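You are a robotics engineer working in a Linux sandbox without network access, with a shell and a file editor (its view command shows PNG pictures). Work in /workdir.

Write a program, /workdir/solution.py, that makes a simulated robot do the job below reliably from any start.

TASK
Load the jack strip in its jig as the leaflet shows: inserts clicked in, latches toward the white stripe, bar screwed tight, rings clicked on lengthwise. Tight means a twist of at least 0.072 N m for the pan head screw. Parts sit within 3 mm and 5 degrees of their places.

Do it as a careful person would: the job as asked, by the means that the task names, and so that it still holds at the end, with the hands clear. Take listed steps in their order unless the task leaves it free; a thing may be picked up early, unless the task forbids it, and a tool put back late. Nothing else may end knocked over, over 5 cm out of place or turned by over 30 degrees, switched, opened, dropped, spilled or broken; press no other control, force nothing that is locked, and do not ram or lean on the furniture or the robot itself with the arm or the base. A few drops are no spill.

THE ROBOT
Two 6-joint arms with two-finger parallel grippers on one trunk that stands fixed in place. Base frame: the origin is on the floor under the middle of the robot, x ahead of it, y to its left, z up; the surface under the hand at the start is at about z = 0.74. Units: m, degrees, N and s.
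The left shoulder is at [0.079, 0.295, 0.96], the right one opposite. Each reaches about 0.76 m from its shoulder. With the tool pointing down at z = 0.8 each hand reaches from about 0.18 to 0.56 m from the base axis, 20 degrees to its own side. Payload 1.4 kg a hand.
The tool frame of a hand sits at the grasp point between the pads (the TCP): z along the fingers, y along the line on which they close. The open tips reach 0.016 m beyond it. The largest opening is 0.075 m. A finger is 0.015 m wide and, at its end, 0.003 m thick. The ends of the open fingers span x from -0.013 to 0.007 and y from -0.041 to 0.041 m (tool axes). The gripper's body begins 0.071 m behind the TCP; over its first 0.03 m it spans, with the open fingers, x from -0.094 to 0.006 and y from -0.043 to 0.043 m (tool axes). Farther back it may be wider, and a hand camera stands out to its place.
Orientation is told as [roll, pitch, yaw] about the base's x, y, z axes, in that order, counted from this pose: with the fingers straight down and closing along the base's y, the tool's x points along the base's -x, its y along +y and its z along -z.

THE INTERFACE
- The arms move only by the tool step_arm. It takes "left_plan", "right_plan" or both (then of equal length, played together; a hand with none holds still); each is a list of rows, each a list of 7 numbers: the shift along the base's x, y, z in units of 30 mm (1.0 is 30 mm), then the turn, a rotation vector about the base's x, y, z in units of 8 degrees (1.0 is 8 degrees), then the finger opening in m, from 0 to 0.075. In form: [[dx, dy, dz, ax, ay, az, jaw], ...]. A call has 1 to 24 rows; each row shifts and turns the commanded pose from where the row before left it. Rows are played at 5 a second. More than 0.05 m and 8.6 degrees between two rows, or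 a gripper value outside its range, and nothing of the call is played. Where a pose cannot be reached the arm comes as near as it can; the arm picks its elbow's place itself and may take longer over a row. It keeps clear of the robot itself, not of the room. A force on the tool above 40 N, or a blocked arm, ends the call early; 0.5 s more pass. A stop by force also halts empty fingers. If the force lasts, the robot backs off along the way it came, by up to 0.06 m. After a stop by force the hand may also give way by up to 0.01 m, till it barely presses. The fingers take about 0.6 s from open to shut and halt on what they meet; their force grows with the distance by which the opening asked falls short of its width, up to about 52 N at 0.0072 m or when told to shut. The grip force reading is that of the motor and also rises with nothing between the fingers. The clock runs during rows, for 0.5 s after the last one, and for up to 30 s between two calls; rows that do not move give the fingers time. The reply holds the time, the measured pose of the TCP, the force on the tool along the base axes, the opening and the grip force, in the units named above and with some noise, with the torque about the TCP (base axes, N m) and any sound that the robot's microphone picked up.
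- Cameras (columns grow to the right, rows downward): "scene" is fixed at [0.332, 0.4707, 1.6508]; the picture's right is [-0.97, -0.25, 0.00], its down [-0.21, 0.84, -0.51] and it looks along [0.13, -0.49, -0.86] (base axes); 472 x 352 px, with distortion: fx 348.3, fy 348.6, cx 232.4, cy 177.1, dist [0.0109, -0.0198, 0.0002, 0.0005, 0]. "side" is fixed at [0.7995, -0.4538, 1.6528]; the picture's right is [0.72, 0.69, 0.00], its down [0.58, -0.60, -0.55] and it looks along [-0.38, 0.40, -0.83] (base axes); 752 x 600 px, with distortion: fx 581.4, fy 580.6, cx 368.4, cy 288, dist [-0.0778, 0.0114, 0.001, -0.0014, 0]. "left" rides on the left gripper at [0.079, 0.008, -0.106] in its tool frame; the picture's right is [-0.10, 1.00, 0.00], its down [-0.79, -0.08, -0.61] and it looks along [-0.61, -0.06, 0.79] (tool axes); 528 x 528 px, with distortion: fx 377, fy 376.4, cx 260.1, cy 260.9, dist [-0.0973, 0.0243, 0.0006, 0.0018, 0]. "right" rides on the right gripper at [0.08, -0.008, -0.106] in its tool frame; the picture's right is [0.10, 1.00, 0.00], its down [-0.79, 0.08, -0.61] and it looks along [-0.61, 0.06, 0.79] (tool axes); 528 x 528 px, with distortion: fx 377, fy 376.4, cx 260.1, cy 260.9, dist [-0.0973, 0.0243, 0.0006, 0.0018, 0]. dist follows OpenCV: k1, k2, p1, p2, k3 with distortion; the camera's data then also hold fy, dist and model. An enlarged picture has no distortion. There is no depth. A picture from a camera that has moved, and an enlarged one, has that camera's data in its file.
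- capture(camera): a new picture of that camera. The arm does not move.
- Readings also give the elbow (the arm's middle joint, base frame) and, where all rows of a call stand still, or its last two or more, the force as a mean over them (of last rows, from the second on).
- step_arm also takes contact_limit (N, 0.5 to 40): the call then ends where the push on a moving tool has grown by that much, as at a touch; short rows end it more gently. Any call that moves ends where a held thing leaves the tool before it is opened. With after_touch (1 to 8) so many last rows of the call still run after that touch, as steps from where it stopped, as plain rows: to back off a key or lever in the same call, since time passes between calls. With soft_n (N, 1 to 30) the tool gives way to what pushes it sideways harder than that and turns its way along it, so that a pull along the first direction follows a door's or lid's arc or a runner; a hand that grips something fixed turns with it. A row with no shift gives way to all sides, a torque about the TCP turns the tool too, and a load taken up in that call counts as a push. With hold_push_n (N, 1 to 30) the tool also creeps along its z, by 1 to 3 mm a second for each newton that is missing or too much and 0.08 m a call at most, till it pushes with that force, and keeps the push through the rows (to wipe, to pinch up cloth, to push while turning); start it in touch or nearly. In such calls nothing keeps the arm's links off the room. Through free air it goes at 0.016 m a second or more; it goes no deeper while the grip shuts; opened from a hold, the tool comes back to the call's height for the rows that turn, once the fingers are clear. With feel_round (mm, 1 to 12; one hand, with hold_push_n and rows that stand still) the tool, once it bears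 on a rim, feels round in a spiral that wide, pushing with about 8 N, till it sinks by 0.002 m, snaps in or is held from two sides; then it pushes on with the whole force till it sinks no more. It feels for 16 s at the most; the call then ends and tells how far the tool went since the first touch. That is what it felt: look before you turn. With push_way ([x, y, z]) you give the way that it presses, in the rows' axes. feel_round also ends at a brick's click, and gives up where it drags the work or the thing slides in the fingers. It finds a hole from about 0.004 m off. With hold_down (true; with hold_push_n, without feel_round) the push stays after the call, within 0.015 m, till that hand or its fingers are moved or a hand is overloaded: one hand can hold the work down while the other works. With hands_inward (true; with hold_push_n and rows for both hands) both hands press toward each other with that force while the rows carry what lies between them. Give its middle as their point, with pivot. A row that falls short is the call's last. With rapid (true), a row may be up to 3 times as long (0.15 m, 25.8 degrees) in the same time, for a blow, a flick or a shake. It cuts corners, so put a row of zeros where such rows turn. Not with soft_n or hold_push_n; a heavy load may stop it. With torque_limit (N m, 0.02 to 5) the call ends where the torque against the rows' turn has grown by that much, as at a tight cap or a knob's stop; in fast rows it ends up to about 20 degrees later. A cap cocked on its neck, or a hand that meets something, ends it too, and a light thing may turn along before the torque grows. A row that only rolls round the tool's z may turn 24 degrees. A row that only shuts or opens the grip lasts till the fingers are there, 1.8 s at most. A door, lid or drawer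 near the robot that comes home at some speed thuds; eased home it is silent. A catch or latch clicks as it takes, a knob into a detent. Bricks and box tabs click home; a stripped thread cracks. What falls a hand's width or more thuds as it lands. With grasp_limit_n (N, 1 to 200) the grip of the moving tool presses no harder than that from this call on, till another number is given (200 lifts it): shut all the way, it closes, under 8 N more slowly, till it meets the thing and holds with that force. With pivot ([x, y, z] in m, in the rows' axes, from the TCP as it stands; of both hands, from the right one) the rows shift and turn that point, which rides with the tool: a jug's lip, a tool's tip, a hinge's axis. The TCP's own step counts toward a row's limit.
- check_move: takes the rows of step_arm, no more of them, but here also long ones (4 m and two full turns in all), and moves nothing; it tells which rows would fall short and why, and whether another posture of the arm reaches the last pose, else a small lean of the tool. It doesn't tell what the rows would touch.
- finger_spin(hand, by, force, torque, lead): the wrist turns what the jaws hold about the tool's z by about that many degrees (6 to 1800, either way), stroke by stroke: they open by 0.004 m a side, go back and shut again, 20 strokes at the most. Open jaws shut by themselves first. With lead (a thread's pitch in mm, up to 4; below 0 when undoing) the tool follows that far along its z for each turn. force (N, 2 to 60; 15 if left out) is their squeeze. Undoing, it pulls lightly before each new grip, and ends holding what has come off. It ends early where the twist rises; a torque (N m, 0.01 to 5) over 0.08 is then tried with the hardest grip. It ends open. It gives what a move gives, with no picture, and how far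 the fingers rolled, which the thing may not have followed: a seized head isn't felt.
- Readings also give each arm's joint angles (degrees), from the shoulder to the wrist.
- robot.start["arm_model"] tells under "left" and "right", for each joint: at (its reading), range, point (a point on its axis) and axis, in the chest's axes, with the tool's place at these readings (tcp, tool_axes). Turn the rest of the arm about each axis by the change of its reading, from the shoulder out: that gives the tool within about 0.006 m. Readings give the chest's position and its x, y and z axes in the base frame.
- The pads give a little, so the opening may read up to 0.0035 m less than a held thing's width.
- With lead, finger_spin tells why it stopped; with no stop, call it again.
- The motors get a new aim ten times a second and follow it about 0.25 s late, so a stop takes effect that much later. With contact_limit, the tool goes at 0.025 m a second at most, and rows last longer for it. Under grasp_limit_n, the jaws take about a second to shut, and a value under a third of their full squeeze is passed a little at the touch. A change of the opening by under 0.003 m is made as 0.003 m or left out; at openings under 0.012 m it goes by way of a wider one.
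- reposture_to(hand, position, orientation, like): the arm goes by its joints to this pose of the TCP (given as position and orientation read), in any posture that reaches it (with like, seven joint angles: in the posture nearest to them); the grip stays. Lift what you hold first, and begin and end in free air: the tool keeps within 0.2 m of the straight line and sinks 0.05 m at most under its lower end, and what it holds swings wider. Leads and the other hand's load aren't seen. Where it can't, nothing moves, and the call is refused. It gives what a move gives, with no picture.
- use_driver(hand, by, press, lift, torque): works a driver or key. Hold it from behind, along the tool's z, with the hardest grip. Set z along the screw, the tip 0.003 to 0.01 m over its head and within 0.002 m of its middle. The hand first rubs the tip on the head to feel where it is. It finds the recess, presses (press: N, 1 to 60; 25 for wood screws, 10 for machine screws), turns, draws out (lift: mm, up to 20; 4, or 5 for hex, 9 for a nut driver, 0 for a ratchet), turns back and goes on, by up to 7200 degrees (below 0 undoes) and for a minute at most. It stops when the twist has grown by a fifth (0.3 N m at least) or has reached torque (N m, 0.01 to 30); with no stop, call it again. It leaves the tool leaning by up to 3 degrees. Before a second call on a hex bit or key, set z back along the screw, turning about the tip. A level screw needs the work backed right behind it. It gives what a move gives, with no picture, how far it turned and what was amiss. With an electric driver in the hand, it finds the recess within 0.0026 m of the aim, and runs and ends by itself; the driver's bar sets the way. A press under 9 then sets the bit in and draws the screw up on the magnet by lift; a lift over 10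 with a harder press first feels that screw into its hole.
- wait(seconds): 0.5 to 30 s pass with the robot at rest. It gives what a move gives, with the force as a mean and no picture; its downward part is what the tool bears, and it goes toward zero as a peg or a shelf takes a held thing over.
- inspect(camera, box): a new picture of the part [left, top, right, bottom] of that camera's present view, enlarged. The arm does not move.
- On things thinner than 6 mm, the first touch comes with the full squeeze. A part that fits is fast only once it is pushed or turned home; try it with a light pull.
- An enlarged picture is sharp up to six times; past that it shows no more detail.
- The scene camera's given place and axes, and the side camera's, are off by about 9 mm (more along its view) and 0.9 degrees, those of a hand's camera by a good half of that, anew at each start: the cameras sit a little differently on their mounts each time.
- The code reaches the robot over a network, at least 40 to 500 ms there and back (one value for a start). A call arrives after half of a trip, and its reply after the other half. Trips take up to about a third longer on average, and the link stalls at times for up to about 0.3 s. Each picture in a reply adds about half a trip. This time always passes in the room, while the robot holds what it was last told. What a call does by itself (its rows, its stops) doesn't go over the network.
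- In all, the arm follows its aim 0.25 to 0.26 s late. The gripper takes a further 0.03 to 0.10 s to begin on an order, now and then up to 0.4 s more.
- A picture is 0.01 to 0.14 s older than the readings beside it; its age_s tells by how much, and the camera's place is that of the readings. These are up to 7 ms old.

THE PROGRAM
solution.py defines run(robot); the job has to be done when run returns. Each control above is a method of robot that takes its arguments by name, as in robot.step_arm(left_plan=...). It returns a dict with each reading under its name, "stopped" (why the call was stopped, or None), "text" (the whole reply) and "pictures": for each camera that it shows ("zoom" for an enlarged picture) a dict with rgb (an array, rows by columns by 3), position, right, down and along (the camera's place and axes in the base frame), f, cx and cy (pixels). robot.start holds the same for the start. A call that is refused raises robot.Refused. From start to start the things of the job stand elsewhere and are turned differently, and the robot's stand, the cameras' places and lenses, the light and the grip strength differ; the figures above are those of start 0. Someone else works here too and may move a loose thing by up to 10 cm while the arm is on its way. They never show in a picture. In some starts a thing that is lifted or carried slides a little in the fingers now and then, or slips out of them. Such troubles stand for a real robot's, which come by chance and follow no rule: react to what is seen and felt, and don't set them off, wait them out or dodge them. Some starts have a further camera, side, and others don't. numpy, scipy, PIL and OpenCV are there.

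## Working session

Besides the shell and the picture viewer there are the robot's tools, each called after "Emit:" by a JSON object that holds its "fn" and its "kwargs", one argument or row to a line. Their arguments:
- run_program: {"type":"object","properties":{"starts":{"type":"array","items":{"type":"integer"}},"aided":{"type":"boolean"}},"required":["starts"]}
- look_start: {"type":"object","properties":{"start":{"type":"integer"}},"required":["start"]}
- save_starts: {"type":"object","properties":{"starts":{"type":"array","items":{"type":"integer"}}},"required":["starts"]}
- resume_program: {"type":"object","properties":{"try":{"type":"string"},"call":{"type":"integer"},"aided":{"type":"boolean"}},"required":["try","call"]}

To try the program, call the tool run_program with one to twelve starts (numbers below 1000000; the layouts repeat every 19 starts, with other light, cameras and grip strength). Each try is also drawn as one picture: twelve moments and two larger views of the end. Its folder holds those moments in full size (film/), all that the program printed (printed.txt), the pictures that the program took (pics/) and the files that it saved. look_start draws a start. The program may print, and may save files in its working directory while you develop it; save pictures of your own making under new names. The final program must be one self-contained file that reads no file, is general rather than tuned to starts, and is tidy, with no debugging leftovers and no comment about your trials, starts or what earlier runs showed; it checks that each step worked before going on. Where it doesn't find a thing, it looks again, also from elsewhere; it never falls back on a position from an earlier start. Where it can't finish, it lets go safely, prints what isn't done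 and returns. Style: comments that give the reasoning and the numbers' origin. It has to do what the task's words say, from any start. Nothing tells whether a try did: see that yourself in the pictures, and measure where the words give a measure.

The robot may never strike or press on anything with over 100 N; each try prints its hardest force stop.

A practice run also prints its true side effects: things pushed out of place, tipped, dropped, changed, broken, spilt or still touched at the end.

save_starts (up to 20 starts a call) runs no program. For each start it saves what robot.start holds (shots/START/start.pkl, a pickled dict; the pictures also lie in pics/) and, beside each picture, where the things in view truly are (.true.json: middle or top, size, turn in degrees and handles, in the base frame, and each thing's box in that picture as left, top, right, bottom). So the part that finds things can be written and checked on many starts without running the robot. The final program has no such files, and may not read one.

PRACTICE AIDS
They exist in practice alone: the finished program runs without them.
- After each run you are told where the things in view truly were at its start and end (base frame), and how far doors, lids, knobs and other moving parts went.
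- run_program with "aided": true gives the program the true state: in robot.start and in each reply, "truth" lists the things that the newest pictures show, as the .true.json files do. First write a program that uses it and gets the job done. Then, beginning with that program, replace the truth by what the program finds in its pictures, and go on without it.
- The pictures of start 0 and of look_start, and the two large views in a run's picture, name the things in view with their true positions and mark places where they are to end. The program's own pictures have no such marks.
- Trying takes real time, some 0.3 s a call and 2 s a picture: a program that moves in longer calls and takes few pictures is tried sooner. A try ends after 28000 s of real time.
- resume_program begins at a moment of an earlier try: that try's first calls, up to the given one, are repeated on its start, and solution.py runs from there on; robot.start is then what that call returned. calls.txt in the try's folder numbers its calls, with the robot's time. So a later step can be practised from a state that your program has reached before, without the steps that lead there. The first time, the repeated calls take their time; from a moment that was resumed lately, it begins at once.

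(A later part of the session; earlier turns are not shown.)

```bash
cd /workdir && cat src/50_arm.py src/60_ground.py
```

```text
# ---------------------------------------------------------------------------
# The arms. The world's frame is the strip's: each arm learns from pictures of
# the strip where it stands and how far its readings are off.
# ---------------------------------------------------------------------------

TABLE = -28 * MM                # the jig holds the plate this far above the table
TABLE_IN_BASE = 0.74            # from the robot's description
JOINTS = [0, 1, 3, 4, 5, 6]     # the third of the seven angles belongs to no joint
ROW_UNITS = spread(30, 8)
LAG = spread((9, 9, 13), 2)     # a tool that trails its aim by more is held up by something


class Trouble(Exception):
    """A step did not work."""


def squared(frame):
    """A frame whose axes were given with few digits, made square again."""
    return pose(turn(turn_vector(frame[:3, :3])), frame[:3, 3])


def camera_frame(data):
    return squared(pose(np.array([data["right"], data["down"], data["along"]]).T, data["position"]))


def damped(step):
    """Joints that stick and slip overshoot small steps by as much again, so the first 2 mm and 0.6 degrees count half."""
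    return step - np.clip(step, -spread(2, 0.6), spread(2, 0.6)) / 2


class Chain:
    """An arm's joints as the robot describes them. Works on stacks of postures and frames."""

    def __init__(self, start, side):
        model = start["arm_model"][side]
        chest = pose(np.array(start["chest axes"]).T, start["chest position"])
        self.zero = np.radians(model["at"])[JOINTS]
        self.limits = np.radians(model["range"])[JOINTS].T
        self.limits[0, 2] = np.radians(29)   # with a straighter elbow the arm shakes by a centimetre
        self.tool = squared(chest @ pose(np.array(model["tool_axes"]).T, model["tcp"]))
        self.points = carry(chest, model["point"])[JOINTS]
        self.axes = unit(np.array(model["axis"])[JOINTS] @ chest[:3, :3].T)
        self.twists = np.zeros((6, 4, 4))
        self.twists[:, :3, :3] = np.cross(np.eye(3), self.axes[:, None])
        self.twists[:, :3, 3] = np.cross(self.points, self.axes)

    def forward(self, angles):
        """The tool's frames and their Jacobians."""
        frames, axes, points = np.tile(np.eye(4), (len(angles), 1, 1)), [], []
        for twist, axis, point, angle in zip(self.twists, self.axes, self.points, (angles - self.zero).T):
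            axes.append(frames[:, :3, :3] @ axis)
            points.append(frames[:, :3, :3] @ point + frames[:, :3, 3])
            angle = angle[:, None, None]
            frames = frames @ (np.eye(4) + np.sin(angle) * twist + (1 - np.cos(angle)) * (twist @ twist))
        frames = frames @ self.tool
        columns = np.concatenate([np.cross(axes, frames[:, :3, 3] - np.array(points)), axes], -1)
        return frames, np.moveaxis(columns, 0, -1)

    def solve(self, goals, limits):
        """The postures within limits that come nearest to the goals, and whether they reach them."""
        angles = np.tile(np.radians([0.0, 30, 80, 60, 90, 0]), (len(goals), 1))   # hand down, elbow up
        scale = np.array([1, 1, 1, 0.2, 0.2, 0.2])   # a radian counts as the hand's length
        open_ = np.arange(len(goals))
        for _ in range(24):
            if not len(open_):
                break
            now = angles[open_]
            frames, jacobians = self.forward(now)
            misses = (gap(goals[open_], frames) * scale)[..., None]
            slopes = np.swapaxes(jacobians, 1, 2) * scale
            # Damping that grows with the miss keeps the search calm where a goal is out of reach.
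            damping = (1e-5 + 0.05 * (misses ** 2).sum(1, keepdims=True)) * np.eye(6)
            for _ in range(2):   # the second time without the joints that would pass their limits
                steps = np.linalg.solve(slopes @ np.swapaxes(slopes, 1, 2) + damping, slopes @ misses)[..., 0]
                slopes *= np.where(steps > 0, now < limits[1], now > limits[0])[..., None]
            steps *= np.minimum(1, 0.5 / (np.abs(steps).max(1, keepdims=True) + 1e-12))
            angles[open_] = np.clip(now + steps, *limits)
            open_ = open_[np.linalg.norm(misses, axis=(1, 2)) > 0.03 * MM]
        return angles, ~np.isin(np.arange(len(goals)), open_)


class Arm:
    # What is unknown about an arm, with the spread that each part was seen to have: the
    # strip's pose in the base frame, the zeros of the joints, and the camera's seat on the hand.
    DOUBTS = np.r_[spread((1000, 1000, 10), (0.4, 0.4, 1000)),
                   np.radians([0.5, 0.5, 0.5, 4, 2, 3]), spread(5, 0.4)]

    def __init__(self, robot, side):
        self.robot, self.side = robot, side
        self.outward = 1 if side == "left" else -1
        self.chain = Chain(robot.start, side)
        self._note(robot.start)
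        self.command, self.jaw = self.reading, WIDE_OPEN
        self.clicked = False
        self.lens = robot.start["pictures"][side]
        self.given_mount = inverse(self.reading) @ camera_frame(self.lens)
        self.sightings, self.finger_sighting = [], None
        self.expected = np.r_[0, 0, TABLE_IN_BASE - TABLE, np.zeros(15)]
        self._assume(self.expected)

    # --- where the hand truly is

    def _assume(self, errors):
        self.errors = errors
        self.stand = inverse(stepped(pose(turn(errors[5] * Z)), np.r_[errors[:5], 0]))
        self.offsets = errors[6:12]
        self.mount = stepped(self.given_mount, errors[12:])

    def _angles(self, read_frame):
        return self.chain.solve(read_frame[None], self.chain.limits + [[-0.3], [0.3]])[0][0]   # soft joints overshoot

    def placed(self, angles):
        """The true tool frames for postures as the motors read them."""
        return self.stand @ self.chain.forward(angles + self.offsets)[0]

    def postures(self, frames):
        """Motor angles for true tool frames, and the degrees left to the nearest limit (below 0: no way)."""
        angles, reached = self.chain.solve(inverse(self.stand) @ np.array(frames), self.chain.limits + self.offsets)
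        angles = angles - self.offsets
        slack = np.minimum(angles - self.chain.limits[0], self.chain.limits[1] - angles).min(1)
        return angles, np.where(reached, np.degrees(slack), -90)

    def reaches(self, frames, slack):
        return (self.postures(frames)[1] > slack).all()

    @property
    def tool(self):
        return self.placed(self._angles(self.reading)[None])[0]

    @property
    def aim(self):
        """Where the tool would be if the soft joints followed their command exactly."""
        return self.placed(self._angles(self.command)[None])[0]

    def anchor(self, error=None):
        """Takes out an error that a picture has shown at this posture; with none, goes back to the calibration."""
        if error is None:
            self._assume(self.errors)
        else:
            self.stand = inverse(error) @ self.stand

    def learn_fingers(self, picture, fit):
        self.finger_sighting = inverse(picture.camera) @ fit.frame
        self._calibrate()

    def learn_strip(self, picture, fit):
        # Play in the joints leaves about 0.7 mm and 0.13 degrees that no calibration explains.
        covariance = np.linalg.inv(fit.weight + np.eye(6)) + np.diag(spread(0.7, 0.13) ** 2)
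        self.sightings.append((self._angles(self.reading), inverse(picture.camera) @ fit.frame,
                               np.linalg.inv(np.linalg.cholesky(covariance))))
        if len(self.sightings) == 1:
            strip = inverse(self.stand) @ fit.frame
            self.errors = np.r_[strip[:3, 3], 0, 0, np.arctan2(strip[1, 0], strip[0, 0]), self.errors[6:]]
        self._calibrate()

    def _calibrate(self):
        def misses(errors):
            self._assume(errors)
            parts = [(errors - self.expected) / self.DOUBTS]
            if self.finger_sighting is not None:   # the fingers are fitted to about 0.3 mm
                parts.append((self.mount @ self.finger_sighting)[:3, 3] / (0.3 * MM))
            if self.sightings:
                angles, strips, scales = map(np.array, zip(*self.sightings))
                parts.append(scales @ gap(self.placed(angles) @ self.mount @ strips, np.eye(4))[..., None])
            return np.concatenate([part.ravel() for part in parts])

        self._assume(least_squares(misses, self.errors, loss="soft_l1", f_scale=2, max_nfev=40).x)
        log('calib', self.side, len(self.sightings), self.errors[:6] * U, np.degrees(self.offsets), self.errors[12:] * U, 'worst', np.abs(misses(self.errors)).max().round(1))  #DEV

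    # --- moving

    def _note(self, reply):
        rotation = Rotation.from_euler("xyz", reply[f"{self.side}_orientation"], degrees=True).as_matrix()
        self.reading = pose(rotation @ FINGERS_DOWN, reply[f"{self.side}_position"])
        self.opening = reply[f"{self.side}_opening"]
        self.force = np.array(reply[f"{self.side}_contact_force"])
        self.reply = reply

    def play(self, angles, jaw=None, pace=40, rest=0, **options):
        """Moves through postures, at most pace mm a row. Tells whether it got to the end."""
        self.jaw = self.jaw if jaw is None else float(np.clip(jaw, 0, WIDE_OPEN))
        rows, angles = [], np.clip(angles, *self.chain.limits)
        # A stretched arm swings its elbow far for a short step, and then shakes: a degree counts as 5 mm.
        swings = np.degrees(abs(np.diff(angles, axis=0, prepend=[self._angles(self.command)]))[:, :3].max(1))
        for frame, swing in zip(self.chain.forward(angles)[0], swings):
            step = gap(frame, self.command)
            length = max(np.linalg.norm(step[:3]) / MM, 5 * swing)
            count = int(max(length / pace, np.linalg.norm(step[3:] / ROW_UNITS[3:]))) + 1
            rows += [[*(step / count / ROW_UNITS).tolist(), self.jaw]] * count
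            self.command = frame
        rows += [[0.0] * 6 + [self.jaw]] * rest
        for first in range(0, len(rows), 24):
            self._note(self.robot.step_arm(**{f"{self.side}_plan": rows[first:first + 24]}, **options))
            self.clicked |= "snap" in self.reply["text"]
            trace(self, len(rows), options)  #DEV
            if self.reply["stopped"] or "out of reach" in self.reply["text"]:
                self.command = self.reading   # a call that ends early leaves the command where the tool is
                return False
        return True

    def move(self, frame, **options):
        """Aims the tool at a true frame, along a straight line."""
        return self.play(self.postures([frame])[0], **options)

    def correct(self, frame, **options):
        """Changes the aim by what the tool lacks to a frame."""
        aim = stepped(self.aim, damped(gap(frame, self.tool)))
        return self.move(stepped(frame, np.clip(gap(aim, frame), -LAG, LAG)), **options)

    def settle(self, frame, within, tries=6):
        """Corrects till the tool is within so many millimetres of a frame, along its own axes."""
        for _ in range(tries):
            if (abs(carry(inverse(frame), self.tool[:3, 3])) < np.multiply(within, MM)).all():
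                break
            self.correct(frame, pace=5)

    def rise(self, height, **options):
        return self.move(shift(z=height) @ self.aim, **options)

    def feel_in(self, force):
        """Feels round for a hole below and pushes home. The robot then leaves its command where the
        tool has got to, or, if it found nothing, 5 mm lower."""
        unfinished = self.move(self.aim, rest=10, hold_push_n=force, push_way=[0, 0, -1], feel_round=3)
        self.command = shift(z=-5 * MM * unfinished) @ self.reading

    def reset_aim(self):
        """Rows only add to the robot's command; this sets it. For use in free air."""
        position, orientation, like = (self.reply[f"{self.side}_{name}"]
                                       for name in ("position", "orientation", "joint angles"))
        self._note(self.reply)
        with contextlib.suppress(self.robot.Refused):   # at the very end of its reach the old command has to do
            reply = self.robot.reposture_to(hand=self.side, position=position, orientation=orientation, like=like)
            self.command = self.reading
            self._note(reply)
            trace(self, 0, 'reset')  #DEV

    def grip(self, jaw, **options):
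        return self.move(self.aim, jaw=jaw, **options)

    # --- looking

    def look(self, point=None, width=None, past_fingers=True):
        """A picture about width metres wide at a point, or of the whole view."""
        box = [0, 0, *(np.array(self.lens["rgb"].shape[1::-1]) - 1)]
        if point is not None:
            seen = carry(inverse(self.tool @ self.mount), point)
            flat = seen[:2] / seen[2]
            flat *= 1 + self.lens["dist"][0] * min(flat @ flat, 1)
            half = np.clip(width / seen[2] * self.lens["f"], box[2] / 6, box[2]) / 2   # sharp up to six times
            middle = np.clip(flat * self.lens["f"] + (self.lens["cx"], self.lens["cy"]), half, np.array(box[2:]) - half)
            box = [*(middle - half), *(middle + half)]
        data = self.robot.inspect(camera=self.side, box=[int(round(edge)) for edge in box])["pictures"]["zoom"]
        self.reading = camera_frame(data) @ inverse(self.given_mount)   # the arm may have crept since
        tool = self.tool
        blinds = [(make_hand(self.opening), tool)] if past_fingers else []
        return numbered(self, data, Picture(data, tool @ self.mount, blinds))  #DEV
        return Picture(data, tool @ self.mount, blinds)


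# ---------------------------------------------------------------------------
# Room to move: a map of how high things stand
# ---------------------------------------------------------------------------

class Thing:
    def __init__(self, kind, frame):
        self.kind, self.shape, self.frame = kind, SHAPES[kind], frame
        self.base = None      # the strip or holder that it sits in
        self.sure = 0.0       # evidence that an insert's latch is on the side that its frame says
        self.askew = False    # it leans on something
        self.done = False

    def __iter__(self):
        return iter((self.shape, self.frame))

    @property
    def middle(self):
        return carry(self.frame, self.shape.middle)


class Ground:
    """The height of what stands on the bench, in cells of a millimetre."""

    CORNER, CELLS = np.array([-0.35, -0.6]), (650, 1200)

    def __init__(self, things, clutter=None):
        self.heights = np.full(self.CELLS, TABLE, np.float32)
        if clutter is not None:
            self.heights[clutter] += 32 * MM   # as thick as a screwdriver's handle
        pieces = [carry(frame, piece.points) for shape, frame in things for piece in shape.pieces]
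        known = np.full(self.CELLS, TABLE, np.float32)
        for corners in sorted(pieces, key=lambda corners: corners[:, 2].max()):
            cv2.fillConvexPoly(known, cv2.convexHull(np.stack(self.cells(corners)[::-1], -1)), corners[:, 2].max())
        self.heights = np.maximum(self.heights, known)
        self.widened = {}

    @classmethod
    def cells(cls, points):
        cells = np.clip(((points[..., :2] - cls.CORNER) / MM).round(), 0, np.array(cls.CELLS) - 1).astype(np.int32)
        return cells[..., 0], cells[..., 1]

    def within(self, margin):
        """The greatest height within margin millimetres of each cell."""
        if margin not in self.widened:
            disc = cv2.getStructuringElement(cv2.MORPH_ELLIPSE, (2 * margin + 1,) * 2)
            self.widened[margin] = cv2.dilate(self.heights, disc)
        return self.widened[margin]

    def room(self, frames, points, margins):
        """For each margin (mm) and frame: how far the points, carried by it, stay above what is near."""
        rooms = []
        for batch in np.array_split(np.asarray(frames, np.float32), len(frames) // 200 + 1):
            carried = points.astype(np.float32) @ np.swapaxes(batch[:, :3, :3], 1, 2) + batch[:, None, :3, 3]
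            cells = self.cells(carried)
            rooms.append([(carried[..., 2] - self.within(margin)[cells]).min(1) for margin in margins])
        return np.hstack(rooms)

    def roomiest(self, spots):
        """Of some spots, those farthest from anything first."""
        free = cv2.distanceTransform((self.heights < TABLE + MM).astype(np.uint8), cv2.DIST_L2, 3)
        return spots[np.argsort(-np.minimum(free[self.cells(spots)], 80), kind="stable")]


def hand_cloud(arm, *openings):
    """Points on the fingers at these openings, on the gripper's body and on the camera."""
    points = [Shape([Piece(block((-94, 6), (-45, 45), (-101, -50)), "black")]).cloud(12 * MM),
              carry(arm.mount, block((-15, 15), (-15, 15), (-25, 5)) * MM)]
    for opening in openings:
        pieces, half = finger_pieces(opening + 1.5 * MM, "black"), opening / MM / 2
        # Behind its pad a finger has a heel that touches things sooner than its looks suggest.
        pads = [Piece(block(xs, (s * half, s * (half + 3.5)), zs), "black")
                for xs, zs in (((-8, 7), (10.5, PAD)), ((-16, 7), (2, 10.5))) for s in (-1, 1)]
        points += [Shape(pads + pieces[:2]).cloud(2.5 * MM), Shape(pieces[2:]).cloud(7 * MM)]
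    points = np.vstack(points)
    return points[np.unique((points / MM).round(), axis=0, return_index=True)[1]]


def yaw_of(tool):
    return heading(tool @ pose(FINGERS_DOWN))


def facing(yaw, tilt):
    """The tool's frame at orientation [0, tilt, yaw]. A tilt below 0 lowers the camera."""
    return spin(Z, yaw) @ spin(Y, tilt) @ pose(FINGERS_DOWN)
```

```bash
cd /workdir && cat src/70_bench.py src/80_plans.py
```

```text
# ---------------------------------------------------------------------------
# The bench: getting about, calibrating and finding things
# ---------------------------------------------------------------------------

FAINT, GOOD, CLEAR = 0.35, 0.42, 0.55    # right fits score 0.5 to 0.8, wrong ones mostly under 0.35


def convincing(fit, thing):
    """A shiny screw mirrors what is round it, which wipes out part of its outline."""
    return fit.score > (0.33 if thing.kind == "screw" else GOOD)


def at_rest(mm, degrees, askew=False):
    """How loose a thing at rest is: it may be shifted and turned, but lying flat it has a known tilt."""
    return spread(mm, 10) if askew else spread(mm, (0.6, 0.6, degrees))


def resting(kind):
    """The frames in which a thing can rest with its middle over the origin, the usual one first."""
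    turns = [np.eye(4), spin(X, 90), spin(X, -90), spin(Y, 90), spin(Y, -90), spin(X, 180)]
    turns = {"bar": [np.eye(4), spin(Y, 90), spin(Y, 180)], "ring": turns[1::2],
             "screw": [spin(X, 79), spin(X, 180)]}.get(kind, turns)   # a screw lies on its head's rim and its tip
    frames = []
    for frame in turns[:1 if kind in HOLDERS else None]:
        corners = carry(frame, SHAPES[kind].points)
        middle = (corners.min(0) + corners.max(0)) / 2
        frames.append(shift(-middle[0], -middle[1], TABLE - corners[:, 2].min()) @ frame)
    return frames


def dropped(ground, shape, turns, eye, point):
    """For each turn, the frame of a shape as low on the line from an eye through a point as the ground allows."""
    line = eye + np.outer((TABLE + np.arange(0, 0.1, MM) - eye[2]) / (point - eye)[2], point - eye)
    moves, cloud, frames = np.array([shift(*place) for place in line]), shape.cloud(4 * MM), []
    for frame in turns:
        along = moves @ pose(frame[:3, :3]) @ shift(*-shape.middle)
        frames.append(along[(ground.room(along, cloud, [0])[0] > -MM / 2).argmax()])
    return frames


def eased(first, second, degrees):
    """Postures from one to another, on average so many degrees apart, that start and end slowly."""
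    count = int(np.degrees(abs(second - first).max()) / degrees) + 2
    return first + np.outer(1 - np.cos(np.linspace(0, np.pi, count + 1)[1:]), second - first) / 2


class Bench:
    def __init__(self, robot):
        self.arms = [Arm(robot, side) for side in ("left", "right")]
        self.mishaps = (Trouble, robot.Refused)
        self.strip = Thing("strip", np.eye(4))
        self.things = [self.strip]
        self.clutter = None       # cells of the ground that hold something unknown, or were never seen
        self.table_colour = {}
        self.swings = itertools.cycle((0, 30, -30))   # each sweep looks from other sides than the last
        self.busy = None          # the arm that is over the bench; the other one waits at its side
        self.watcher = None       # the other arm, while it has come out to look on
        self.held = None          # the thing in the busy hand
        self.lost = None          # a thing that was not where it should be
        self.hold, self.width = None, None   # its frame in the tool's, and its width between the pads

    def others(self, *things):
        return [thing for thing in self.things if thing not in things]

    def ground(self, *without):
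        return Ground(self.others(self.held, *without), self.clutter)

    # --- getting about

    def go(self, arm, goal=None, jaw=None):
        """Up, across by the joints (a straight line could leave the arm's reach), and down to a frame.
        With no frame, to the arm's waiting place at its side."""
        arm.anchor()
        if goal is None:
            goal = arm.stand @ shift(0.22, 0.45 * arm.outward, 0.95) @ facing(30 * arm.outward, 0)
        points, ground = hand_cloud(arm, arm.opening, arm.opening if jaw is None else jaw), self.ground()
        if self.held and arm is self.busy:
            points = np.vstack([points, carry(self.hold, self.held.shape.cloud(5 * MM))])
        corners = np.array([arm.aim, arm.aim, goal, goal])
        for height in corners[:, 2, 3].min() + np.arange(0, 0.2, 0.01):
            corners[1:3, 2, 3] = np.maximum(corners[1:3, 2, 3], height)
            postures = arm.postures(corners)[0]
            if ground.room(arm.placed(eased(*postures[1:3], 1)), points, [10]).min() > 10 * MM:
                break
        log('travel', arm.side, 'height', height * 1e3)  #DEV
        way = np.vstack([eased(first, second, 5) for first, second in zip(postures, postures[1:])])
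        if not arm.play(way, jaw=jaw, rest=1):
            raise Trouble(f"the {arm.side} arm was stopped on its way")

    def travel(self, arm, goal=None, jaw=None):
        """Makes an arm the busy one, with the other out of its way, and takes it to a frame."""
        if self.watcher:
            self.go(self.watcher)
            self.watcher = None
        if self.busy not in (None, arm):
            self.go(self.busy)
        self.busy = arm
        self.go(arm, goal, jaw)

    def park(self, arm):
        self.travel(arm)
        self.busy = None

    def watch(self, point):
        """Brings the idle hand's camera to bear on a point, its fingers 0.25 m from it. Returns that arm."""
        if not self.watcher:
            arm = self.watcher = self.arms[self.busy is self.arms[0]]
            sight = carry(arm.mount, 0.4 * unit(np.array([0, -0.12, 1])))
            self.go(arm, shift(*point) @ facing(-50 * arm.outward, -25) @ shift(*-sight), WIDE_OPEN)
        return self.watcher

    def vantage(self, arm, point, distance, yaw=None):
        """Goes where the camera sees a point from above, in the half of its view that the fingers leave free."""
        choices = list(itertools.product(range(-120, 121, 15), range(-40, 11, 10)))
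        sight = carry(arm.mount, distance * unit(np.array([0, -0.33, 1])))
        frames = [shift(*point) @ pose(arm.stand[:3, :3]) @ facing(*choice) @ shift(*-sight) for choice in choices]
        slack = arm.postures(frames)[1]
        yaws, tilts = np.transpose(choices)
        costs = abs(tilts) + (0.1 * abs(yaws) if yaw is None else abs(yaws - yaw)) + 1000 * (slack < 6)
        if costs.min() > 1000:
            return False
        self.travel(arm, frames[costs.argmin()])
        return True

    # --- calibrating

    def calibrate(self):
        for arm in self.arms:
            self.park(arm)
        for arm in self.arms:
            self.find_fingers(arm)
            self.find_strip(arm)
            # Turning the hand far both ways tells the wrist's errors from the camera's.
            for yaw, along, distance in ((-90, 0.02, 0.22), (-40, 0.0, 0.3), (30, 0.09, 0.22), (100, 0.06, 0.24)):
                point = along * arm.outward * Y
                if self.vantage(arm, point, distance, yaw * arm.outward):
                    self.sight_strip(arm, arm.look(point, 0.24), [np.eye(4)])
            if len(arm.sightings) < 3:
                raise Trouble(f"the {arm.side} camera can't make out the strip")

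    def find_fingers(self, arm):
        """The fingers show how the camera sits on the hand. They stand out best against bare table."""
        for x, y in ((0.3, 0.5), (0.3, 0.1), (0.45, 0.55)):
            self.travel(arm, arm.stand @ shift(x, y * arm.outward, 0.88) @ facing(0, 10), jaw=WIDE_OPEN)
            picture, tool = arm.look(arm.tool[:3, 3], 0.16, past_fingers=False), arm.tool
            guesses = [shift(*depth * MM * unit(tool[:3, 3] - picture.eye)) @ tool for depth in (-12, -6, 0, 6, 12)]
            fit = best_fit(picture, SHAPES["fingers"], guesses, 60, spread(6, 0.4))
            noted('fingers', picture, 'fingers', fit.frame, fit.score)  #DEV
            if fit.score > GOOD:
                return arm.learn_fingers(picture, fit)
        raise Trouble(f"the {arm.side} camera can't make out its fingers")

    def find_strip(self, arm):
        """The jig is the one big wooden thing on the bench."""
        for x, y in ((0.5, 0.0), (0.38, 0.0), (0.6, 0.0), (0.5, 0.2), (0.5, -0.1)):
            if not self.vantage(arm, carry(arm.stand, (x, y * arm.outward, TABLE_IN_BASE)), 0.38, 0):
                continue
            picture = arm.look()
            self.table_colour[arm] = np.median(picture.rgb[~silhouette(picture, picture.blinds, 10)], axis=0)
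            wood = paint_masks(picture, self.table_colour[arm])["wood"]
            for middle, length, _, bearing in blobs(picture, wood, -15 * MM):
                guesses = [shift(*middle[:2]) @ spin(Z, bearing + side) for side in (90, -90)]
                if length > 200 and self.sight_strip(arm, arm.look(middle, 0.32), guesses):
                    return
        raise Trouble("the strip is nowhere to be seen")

    def sight_strip(self, arm, picture, guesses):
        shape, loose = self.strip.shape, spread(20, 5)
        fit = best_fit(picture, shape, guesses, 40, loose)
        # A fit that is off by one port or by half a turn still looks fair, so those rivals get their chance.
        rivals = [fit.frame @ spin(Z, yaw) @ shift(y=ports * PITCH * MM)
                  for yaw in ((0,) if arm.sightings else (0, 180)) for ports in (-1, 0, 1)]
        fit = max((Fit(picture, shape, rival, loose, reaches=(12, 6, 3)) for rival in rivals), key=lambda fit: fit.score)
        noted('sight', picture, 'strip', fit.frame, fit.score)  #DEV
        if fit.score > 0.5:
            arm.learn_strip(picture, fit)
        return fit.score > 0.5

    # --- finding things

    def missing(self, kind):
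        if kind in HOLDERS:
            return self.missing(HOLDERS[kind][0]) and all(thing.kind != kind for thing in self.things)
        return sum(thing.kind == kind for thing in self.things) < COUNTS[kind]

    def sweep(self):
        """Takes each camera over its half of the bench, from the front and from the sides. Yields the arm."""
        stations = [(x, 0.24, 0) for x in (0.32, 0.47, 0.62)] + [(0.47, 0.06, 90), (0.5, 0.4, 90), (0.5, 0.24, -90)]
        swing = next(self.swings)
        for arm in sorted(self.arms, key=lambda arm: arm is not self.busy):
            for x, y, yaw in stations:
                point = carry(arm.stand, (x, y * arm.outward, TABLE_IN_BASE))
                if self.vantage(arm, point, 0.36, (yaw + swing) * arm.outward):
                    yield arm

    def circle(self, point):
        """Takes the nearer camera round a point. Yields the arm."""
        arm = self.arms[int(point[1] < 0)]
        for yaw in (0, 105, -75):
            if self.vantage(arm, point * (1, 1, 0), 0.28, yaw * arm.outward):
                yield arm

    def survey(self):
        """Finds anew all that is not on the strip, and maps what else stands about."""
        self.things = [thing for thing in self.things if self.strip in (thing, thing.base)]
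        views = []
        for arm in self.sweep():
            picture = arm.look()
            log('scan p%d' % picture.number)  #DEV
            for kind in ("blue", "red", "green", "yellow", *HOLDERS, "bar", "white"):   # the plainest colours first
                for patch in self.patches(arm, picture, kind, PAINTS):
                    if self.missing(kind):
                        self.identify(arm, arm.look(patch[0], SHAPES[kind].size + 0.07), kind, patch, False)
            views.append((picture, paint_masks(picture, self.table_colour[arm])["table"]))
        self.map_clutter(views)

    def search(self, kind, stations):
        """Looks for a thing that has strayed. It may lie any way round, and on top of other things."""
        shape = SHAPES[kind]
        alike = (shape.paint, "unknown", *ALIKE.get(shape.paint, ()))
        for arm in stations:
            for middle, _, _ in self.patches(arm, arm.look(), kind, alike)[:4]:
                self.vantage(arm, middle, 0.18 + shape.size / 2, yaw_of(arm.tool))
                picture = arm.look(middle, shape.size + 0.09)
                for patch in self.patches(arm, picture, kind, alike)[:2]:
                    if self.identify(arm, picture, kind, patch, True):
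                        return True
        return False

    def patches(self, arm, picture, kind, paints):
        """The blobs of a kind's colour that these paints on known things don't account for, the likeliest first."""
        shape, found = SHAPES[kind], []
        margin = int(picture.span(picture.places(picture.size / 2, TABLE), 2 * MM)) + 2
        known = silhouette(picture, self.things + picture.blinds, margin, paints)
        fresh = paint_masks(picture, self.table_colour[arm])[shape.paint] & ~known
        # A small thing may be seen end-on or across its diagonal; of a long one, an end may be hidden.
        shortest, longest = np.multiply((0.4, 1.9) if shape.size < 0.05 else (0.5, 1.2), shape.size / MM)
        for middle, length, width, bearing in blobs(picture, fresh, TABLE + 10 * MM):
            ahead = carry(inverse(arm.stand), middle)[0]
            if shortest < length < longest and np.linalg.norm(middle - picture.eye) < 0.47 and 0.2 < ahead < 0.76:
                found.append((-width, (middle, length, bearing)))
        return [patch for _, patch in sorted(found, key=lambda pair: pair[0])]

    def identify(self, arm, picture, kind, patch, fallen):
        """Tries a kind's shape on a patch: in its usual pose, then in the others, and if fallen, in any at all."""
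        (middle, length, bearing), shape = patch, SHAPES[kind]
        rests, ground = resting(kind), Ground(self.things if fallen else [])
        yaws, middles = range(0, 360, 15), [middle]
        if shape.size > 0.05:   # a long patch tells the bearing, but may be cut short at either end
            spare = (shape.pieces[0].radius if kind in HOLDERS else shape.size / 2) - length / 2 * MM
            yaws, middles = [bearing + 90], [middle + carry(spin(Z, bearing), side * spare * X) for side in (-1, 0, 1)]
        families = [[spin(Z, yaw) @ rest for rest in some for yaw in yaws] for some in (rests[:1], rests[1:]) if some]
        if fallen and shape.size < 0.05:
            families.append([pose(matrix) for matrix in Rotation.random(900, random_state=0).as_matrix()])
        choices = []
        for rank, turns in enumerate(families):
            guesses = [guess for point in middles for guess in dropped(ground, shape, turns, picture.eye, point)]
            loose = at_rest(5, 15, rank == 2)
            fit = best_fit(picture, shape, guesses, picture.span(middle, 12 * MM), loose, self.things, 3 + 3 * rank)
            choices.append((fit.score - 0.05 * rank, rank, fit))   # the more poses are tried, the luckier the best
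            # Steel stands out so little that the bar never fits clearly.
            if fit.score > (GOOD if kind == "bar" else CLEAR) or (fit.score < GOOD and not fallen):
                break
        _, rank, fit = max(choices, key=lambda choice: choice[0])
        thing = self.adopt(arm, picture, kind, fit, GOOD + 0.03 * rank)
        if thing:
            thing.askew = rank == 2
        if thing and kind in HOLDERS:
            self.read_holder(arm, picture, thing)
        return thing

    def read_holder(self, arm, picture, holder):
        """A holder has two holes, 50 mm apart. The two kinds look alike but for what stands in them."""
        kind, depth = HOLDERS[holder.kind]
        for guess in (holder.frame @ shift(0, y * MM, -depth * MM) for y in (-25, 25)):
            fit = best_fit(picture, SHAPES[kind], [guess, guess @ spin(Z, 90)], picture.span(guess[:3, 3], 4 * MM),
                           at_rest(1, 10), self.things)
            thing = self.missing(kind) and self.adopt(arm, picture, kind, fit, GOOD)
            if thing:
                thing.base = holder
        if self.things[-1] is holder:
            self.things.pop()

    def adopt(self, arm, picture, kind, fit, least):
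        """Adds a thing to those known if it fits the picture well enough in shape and in colour."""
        thing = Thing(kind, fit.frame)
        pixels = np.argwhere(silhouette(picture, [thing], 0))[::7]
        rays = picture.rays(pixels[:, ::-1])
        own, rest = (cast_all(things, picture.eye, rays)[0] for things in ([thing], self.things + picture.blinds))
        painted = paint_masks(picture, self.table_colour[arm])[thing.shape.paint][tuple(pixels[own < rest].T)].sum()
        noted('adopt', picture, kind, fit.frame, fit.score, self.things, share=painted / (len(pixels) + 1))  #DEV
        twice = any(np.linalg.norm(other.middle - thing.middle) < 0.45 * thing.shape.size
                    for other in self.things if other.kind == kind)
        if fit.score > least and painted > 0.3 * len(pixels) and not twice:
            self.things.append(thing)
            self.check_latch(picture, thing)
            return thing

    def check_latch(self, picture, thing):
        """An insert's two ends differ only by the latch and two cut corners: weigh those edges."""
        if thing.kind not in INSERT_TOPS:
            return
        totals = []
        for frame in (thing.frame, thing.frame @ spin(Z, 180)):
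            outline = Outline(picture, thing.shape, frame, self.others(thing), spacing=3)
            offsets, evidence = outline.profiles(picture, 4)
            support = (evidence * np.exp(-0.5 * (offsets / 1.5) ** 2)).max(1)
            totals.append((support - np.where(outline.border, 0.25, 0.08)).sum() / len(support) * 100)
        thing.sure += totals[0] - totals[1]
        noted('latch', picture, thing.kind, thing.frame, totals[0] - totals[1], self.others(thing))  #DEV
        if thing.sure < 0:
            thing.frame, thing.sure = thing.frame @ spin(Z, 180), -thing.sure

    def map_clutter(self, views):
        """A spot is free if, from anywhere, the table or a known thing shows behind a point 12 mm above it."""
        cells = np.moveaxis(np.indices(Ground.CELLS), 0, -1)[::2, ::2] * MM + Ground.CORNER
        points = np.dstack([cells, np.full(cells.shape[:2], TABLE + 12 * MM)])
        free = np.zeros(cells.shape[:2], bool)
        for picture, table in views:
            clear = (table | silhouette(picture, self.things, 5)) & ~silhouette(picture, picture.blinds, 5)
            pixels = picture.pixels(points)
            inside = picture.holds(pixels)
            free[inside] |= clear[tuple(pixels[inside].round().astype(int).T[::-1])]
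        clutter = cv2.morphologyEx((~free).astype(np.uint8), cv2.MORPH_OPEN, np.ones((3, 3)))
        self.clutter = np.kron(clutter, np.ones((2, 2))) > 0
        cv2.imwrite('ground.png', ((self.ground().heights[::-1, ::-1] - TABLE) * 4000 + 30).clip(0, 255).astype(np.uint8))  #DEV


# ---------------------------------------------------------------------------
# Planning: which hand takes a thing, how, and where it sets it down
# ---------------------------------------------------------------------------

HOVER = 25 * MM   # a hand takes its close looks from this far above where it grips or lets go
REGRIP = 8.0      # what setting a thing down on its way costs, in the units of Grips.costs


def grip_sites(kind):
    """A point of the thing, the hand's yaws, the width there, the point's x and z in the tool's frame, a cost."""
    if kind == "bar":   # held anywhere but at its middle, it droops
        return [((0, 0, 7), (90,), 16.1, (0, 12), 0)]
    if kind == "ring":
        return [((0, 0, 30), (0,), 12, (0, 10), 0), ((0, 0, 22), (90,), 30, (0, 12), 4)]
    if kind == "screw":   # the jaws spit out a head that is less than 3 mm inside the pads' edges
        places = ((0, 10), 0), ((2.5, 11.2), 1), ((-3, 11.2), 1), ((0, 12), 4), ((3.3, 12.4), 7), ((-4, 12.4), 7)
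        return [((0, 0, SCREW_SHANK + 2), (0,), 9, place, cost) for place, cost in places]
    if kind == "white":
        return [((0, 0, 28.5), (0, 90, 180, -90), 9.4, (0, 12), 1),
                ((0, 0, 15), (90, -90), 21, (0, 12), 0), ((0, 0, 15), (0, 180), 16.4, (0, 12), 0)]
    top = INSERT_TOPS[kind]
    return [((0, 0, top - 5), (90, -90), 21, (0, 12), 0), ((0, 0, top - 2.5), (90, -90), 21, (0, 12), 2.5),
            ((0, 0, top - 8), (0, 180), 16.4, (0, 12), 0)]


class Grips:
    """All the ways in which a hand can hold one kind of thing."""

    def __init__(self, kind):
        ways = [(shift(*np.multiply(point, MM)) @ facing(yaw, tilt) @ shift(-x * MM, 0, -z * MM), width * MM, cost)
                for point, yaws, width, (x, z), cost in grip_sites(kind) for yaw in yaws for tilt in range(-180, 180, 5)]
        self.frames, self.widths, self.dislikes = map(np.array, zip(*ways))
        self.alike = np.array([spin(Z, yaw) for yaw in range(0, 360, {"bar": 180, "ring": 180, "screw": 15}.get(kind, 360))])

    def only(self, frame, width):
        """The one grip in which the thing is held now."""
        grips = copy.copy(self)
        grips.frames, grips.widths, grips.dislikes = frame[None], np.array([width]), np.zeros(1)
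        return grips

    def costs(self, arm, ground, frames, spare):
        """For each frame of the thing and each grip: the cost, and the tool's frame. The jaws open spare a side."""
        tools = np.array(frames)[:, None, None] @ self.alike @ self.frames[:, None]
        lean = np.degrees(np.arccos(np.clip(-tools[..., 2, 2], -1, 1)))
        costs = np.where((lean < 62) & (abs(tools[..., 2, 1]) < 0.35), (lean / 30) ** 2, np.inf)
        costs += 30 * abs(tools[..., 2, 1])
        # From low down the camera sees glare, and tells distances along the bench badly.
        elevation = np.degrees(np.arcsin(tools[..., 2, :3] @ unit(arm.mount[:3, 3])))
        costs += (np.maximum(25 - elevation, 0) / 7) ** 2
        for rise in (0, HOVER):
            open_ = np.isfinite(costs)
            if open_.any():
                slack = arm.postures(shift(z=rise) @ tools[open_])[1]
                costs[open_] += np.where(slack > 1, (np.maximum(12 - slack, 0) / 6) ** 2, np.inf)
        for width in np.unique(self.widths):
            open_ = np.isfinite(costs) & (self.widths == width)[:, None]
            if open_.any():
                rooms = ground.room(tools[open_], hand_cloud(arm, width - MM, width + 2 * spare), [0, 2, 5]) / MM
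                costs[open_] += np.where(rooms[0] > -4, (2, 0.4, 0.15) @ np.clip(-rooms, 0, 8), np.inf)
        best = costs.argmin(-1)
        return costs.min(-1), np.take_along_axis(tools, best[..., None, None, None], 2)[:, :, 0]


GRIPS = {kind: Grips(kind) for kind in (*INSERT_TOPS, "bar", "ring", "screw")}
ROOMY, SNUG = 6 * MM, 3 * MM   # how far each jaw stands off a thing on the table, and in the strip


class Route:
    """The cheapest way to get a thing to its seat, if need be by way of stops where it is gripped anew."""

    def __init__(self, arms, ground, kind, seat, stops):
        self.arms, self.ground, self.grips, self.shape = arms, ground, GRIPS[kind], SHAPES[kind]
        self.seat, self.stops = seat, list(stops)
        seating = [self.grips.costs(arm, ground, [seat], SNUG)[0][0] for arm in arms]
        self.onward = 2 * np.array(seating) + self.grips.dislikes   # by arm and grip; the seat matters most
        if self.stops:
            stopping = np.stack([self.grips.costs(arm, ground, stops, ROOMY)[0] for arm in arms], 1)
            for _ in range(3):
                self.from_stops = (stopping + self.onward).min((1, 2)) + REGRIP
                by_stops = (stopping + self.from_stops[:, None, None]).min(0) + self.grips.dislikes
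                self.onward = np.minimum(self.onward, by_stops)

    def taking(self, frame):
        """Cost, arm, tool frame and width of the best grip on the thing where it lies."""
        # Far from the strip a thing may seem to lie some millimetres too low, and the table with it.
        sunk = shift(z=min(carry(frame, self.shape.points)[:, 2].min() - TABLE, 0))
        choices = []
        for arm, onward in zip(self.arms, self.onward):
            costs, tools = self.grips.costs(arm, self.ground, [inverse(sunk) @ frame], ROOMY)
            costs = costs[0] + onward
            choices.append((costs.min(), arm, sunk @ tools[0, costs.argmin()], self.grips.widths[costs.argmin()]))
        return min(choices, key=lambda choice: choice[0])

    def leaving(self, arm, hold, width, doubt=0):
        """Where a thing that is held so goes next, and whether that is its seat, which costs doubt more."""
        grips = self.grips.only(inverse(hold), width)
        costs, tools = grips.costs(arm, self.ground, [self.seat], SNUG)
        choices = [(2 * costs[0, 0] + doubt, tools[0, 0] @ hold, True)]
        if self.stops:
            costs, tools = grips.costs(arm, self.ground, self.stops, ROOMY)
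            costs = costs[:, 0] + np.minimum(self.from_stops, 1000)
            choices.append((costs.min(), tools[costs.argmin(), 0] @ hold, False))
        log('leaving', [c[0] for c in choices])  #DEV
        cost, target, seated = min(choices, key=lambda choice: choice[0])
        if np.isinf(cost):
            raise Trouble("there is no way to set it down")
        return target, seated
```

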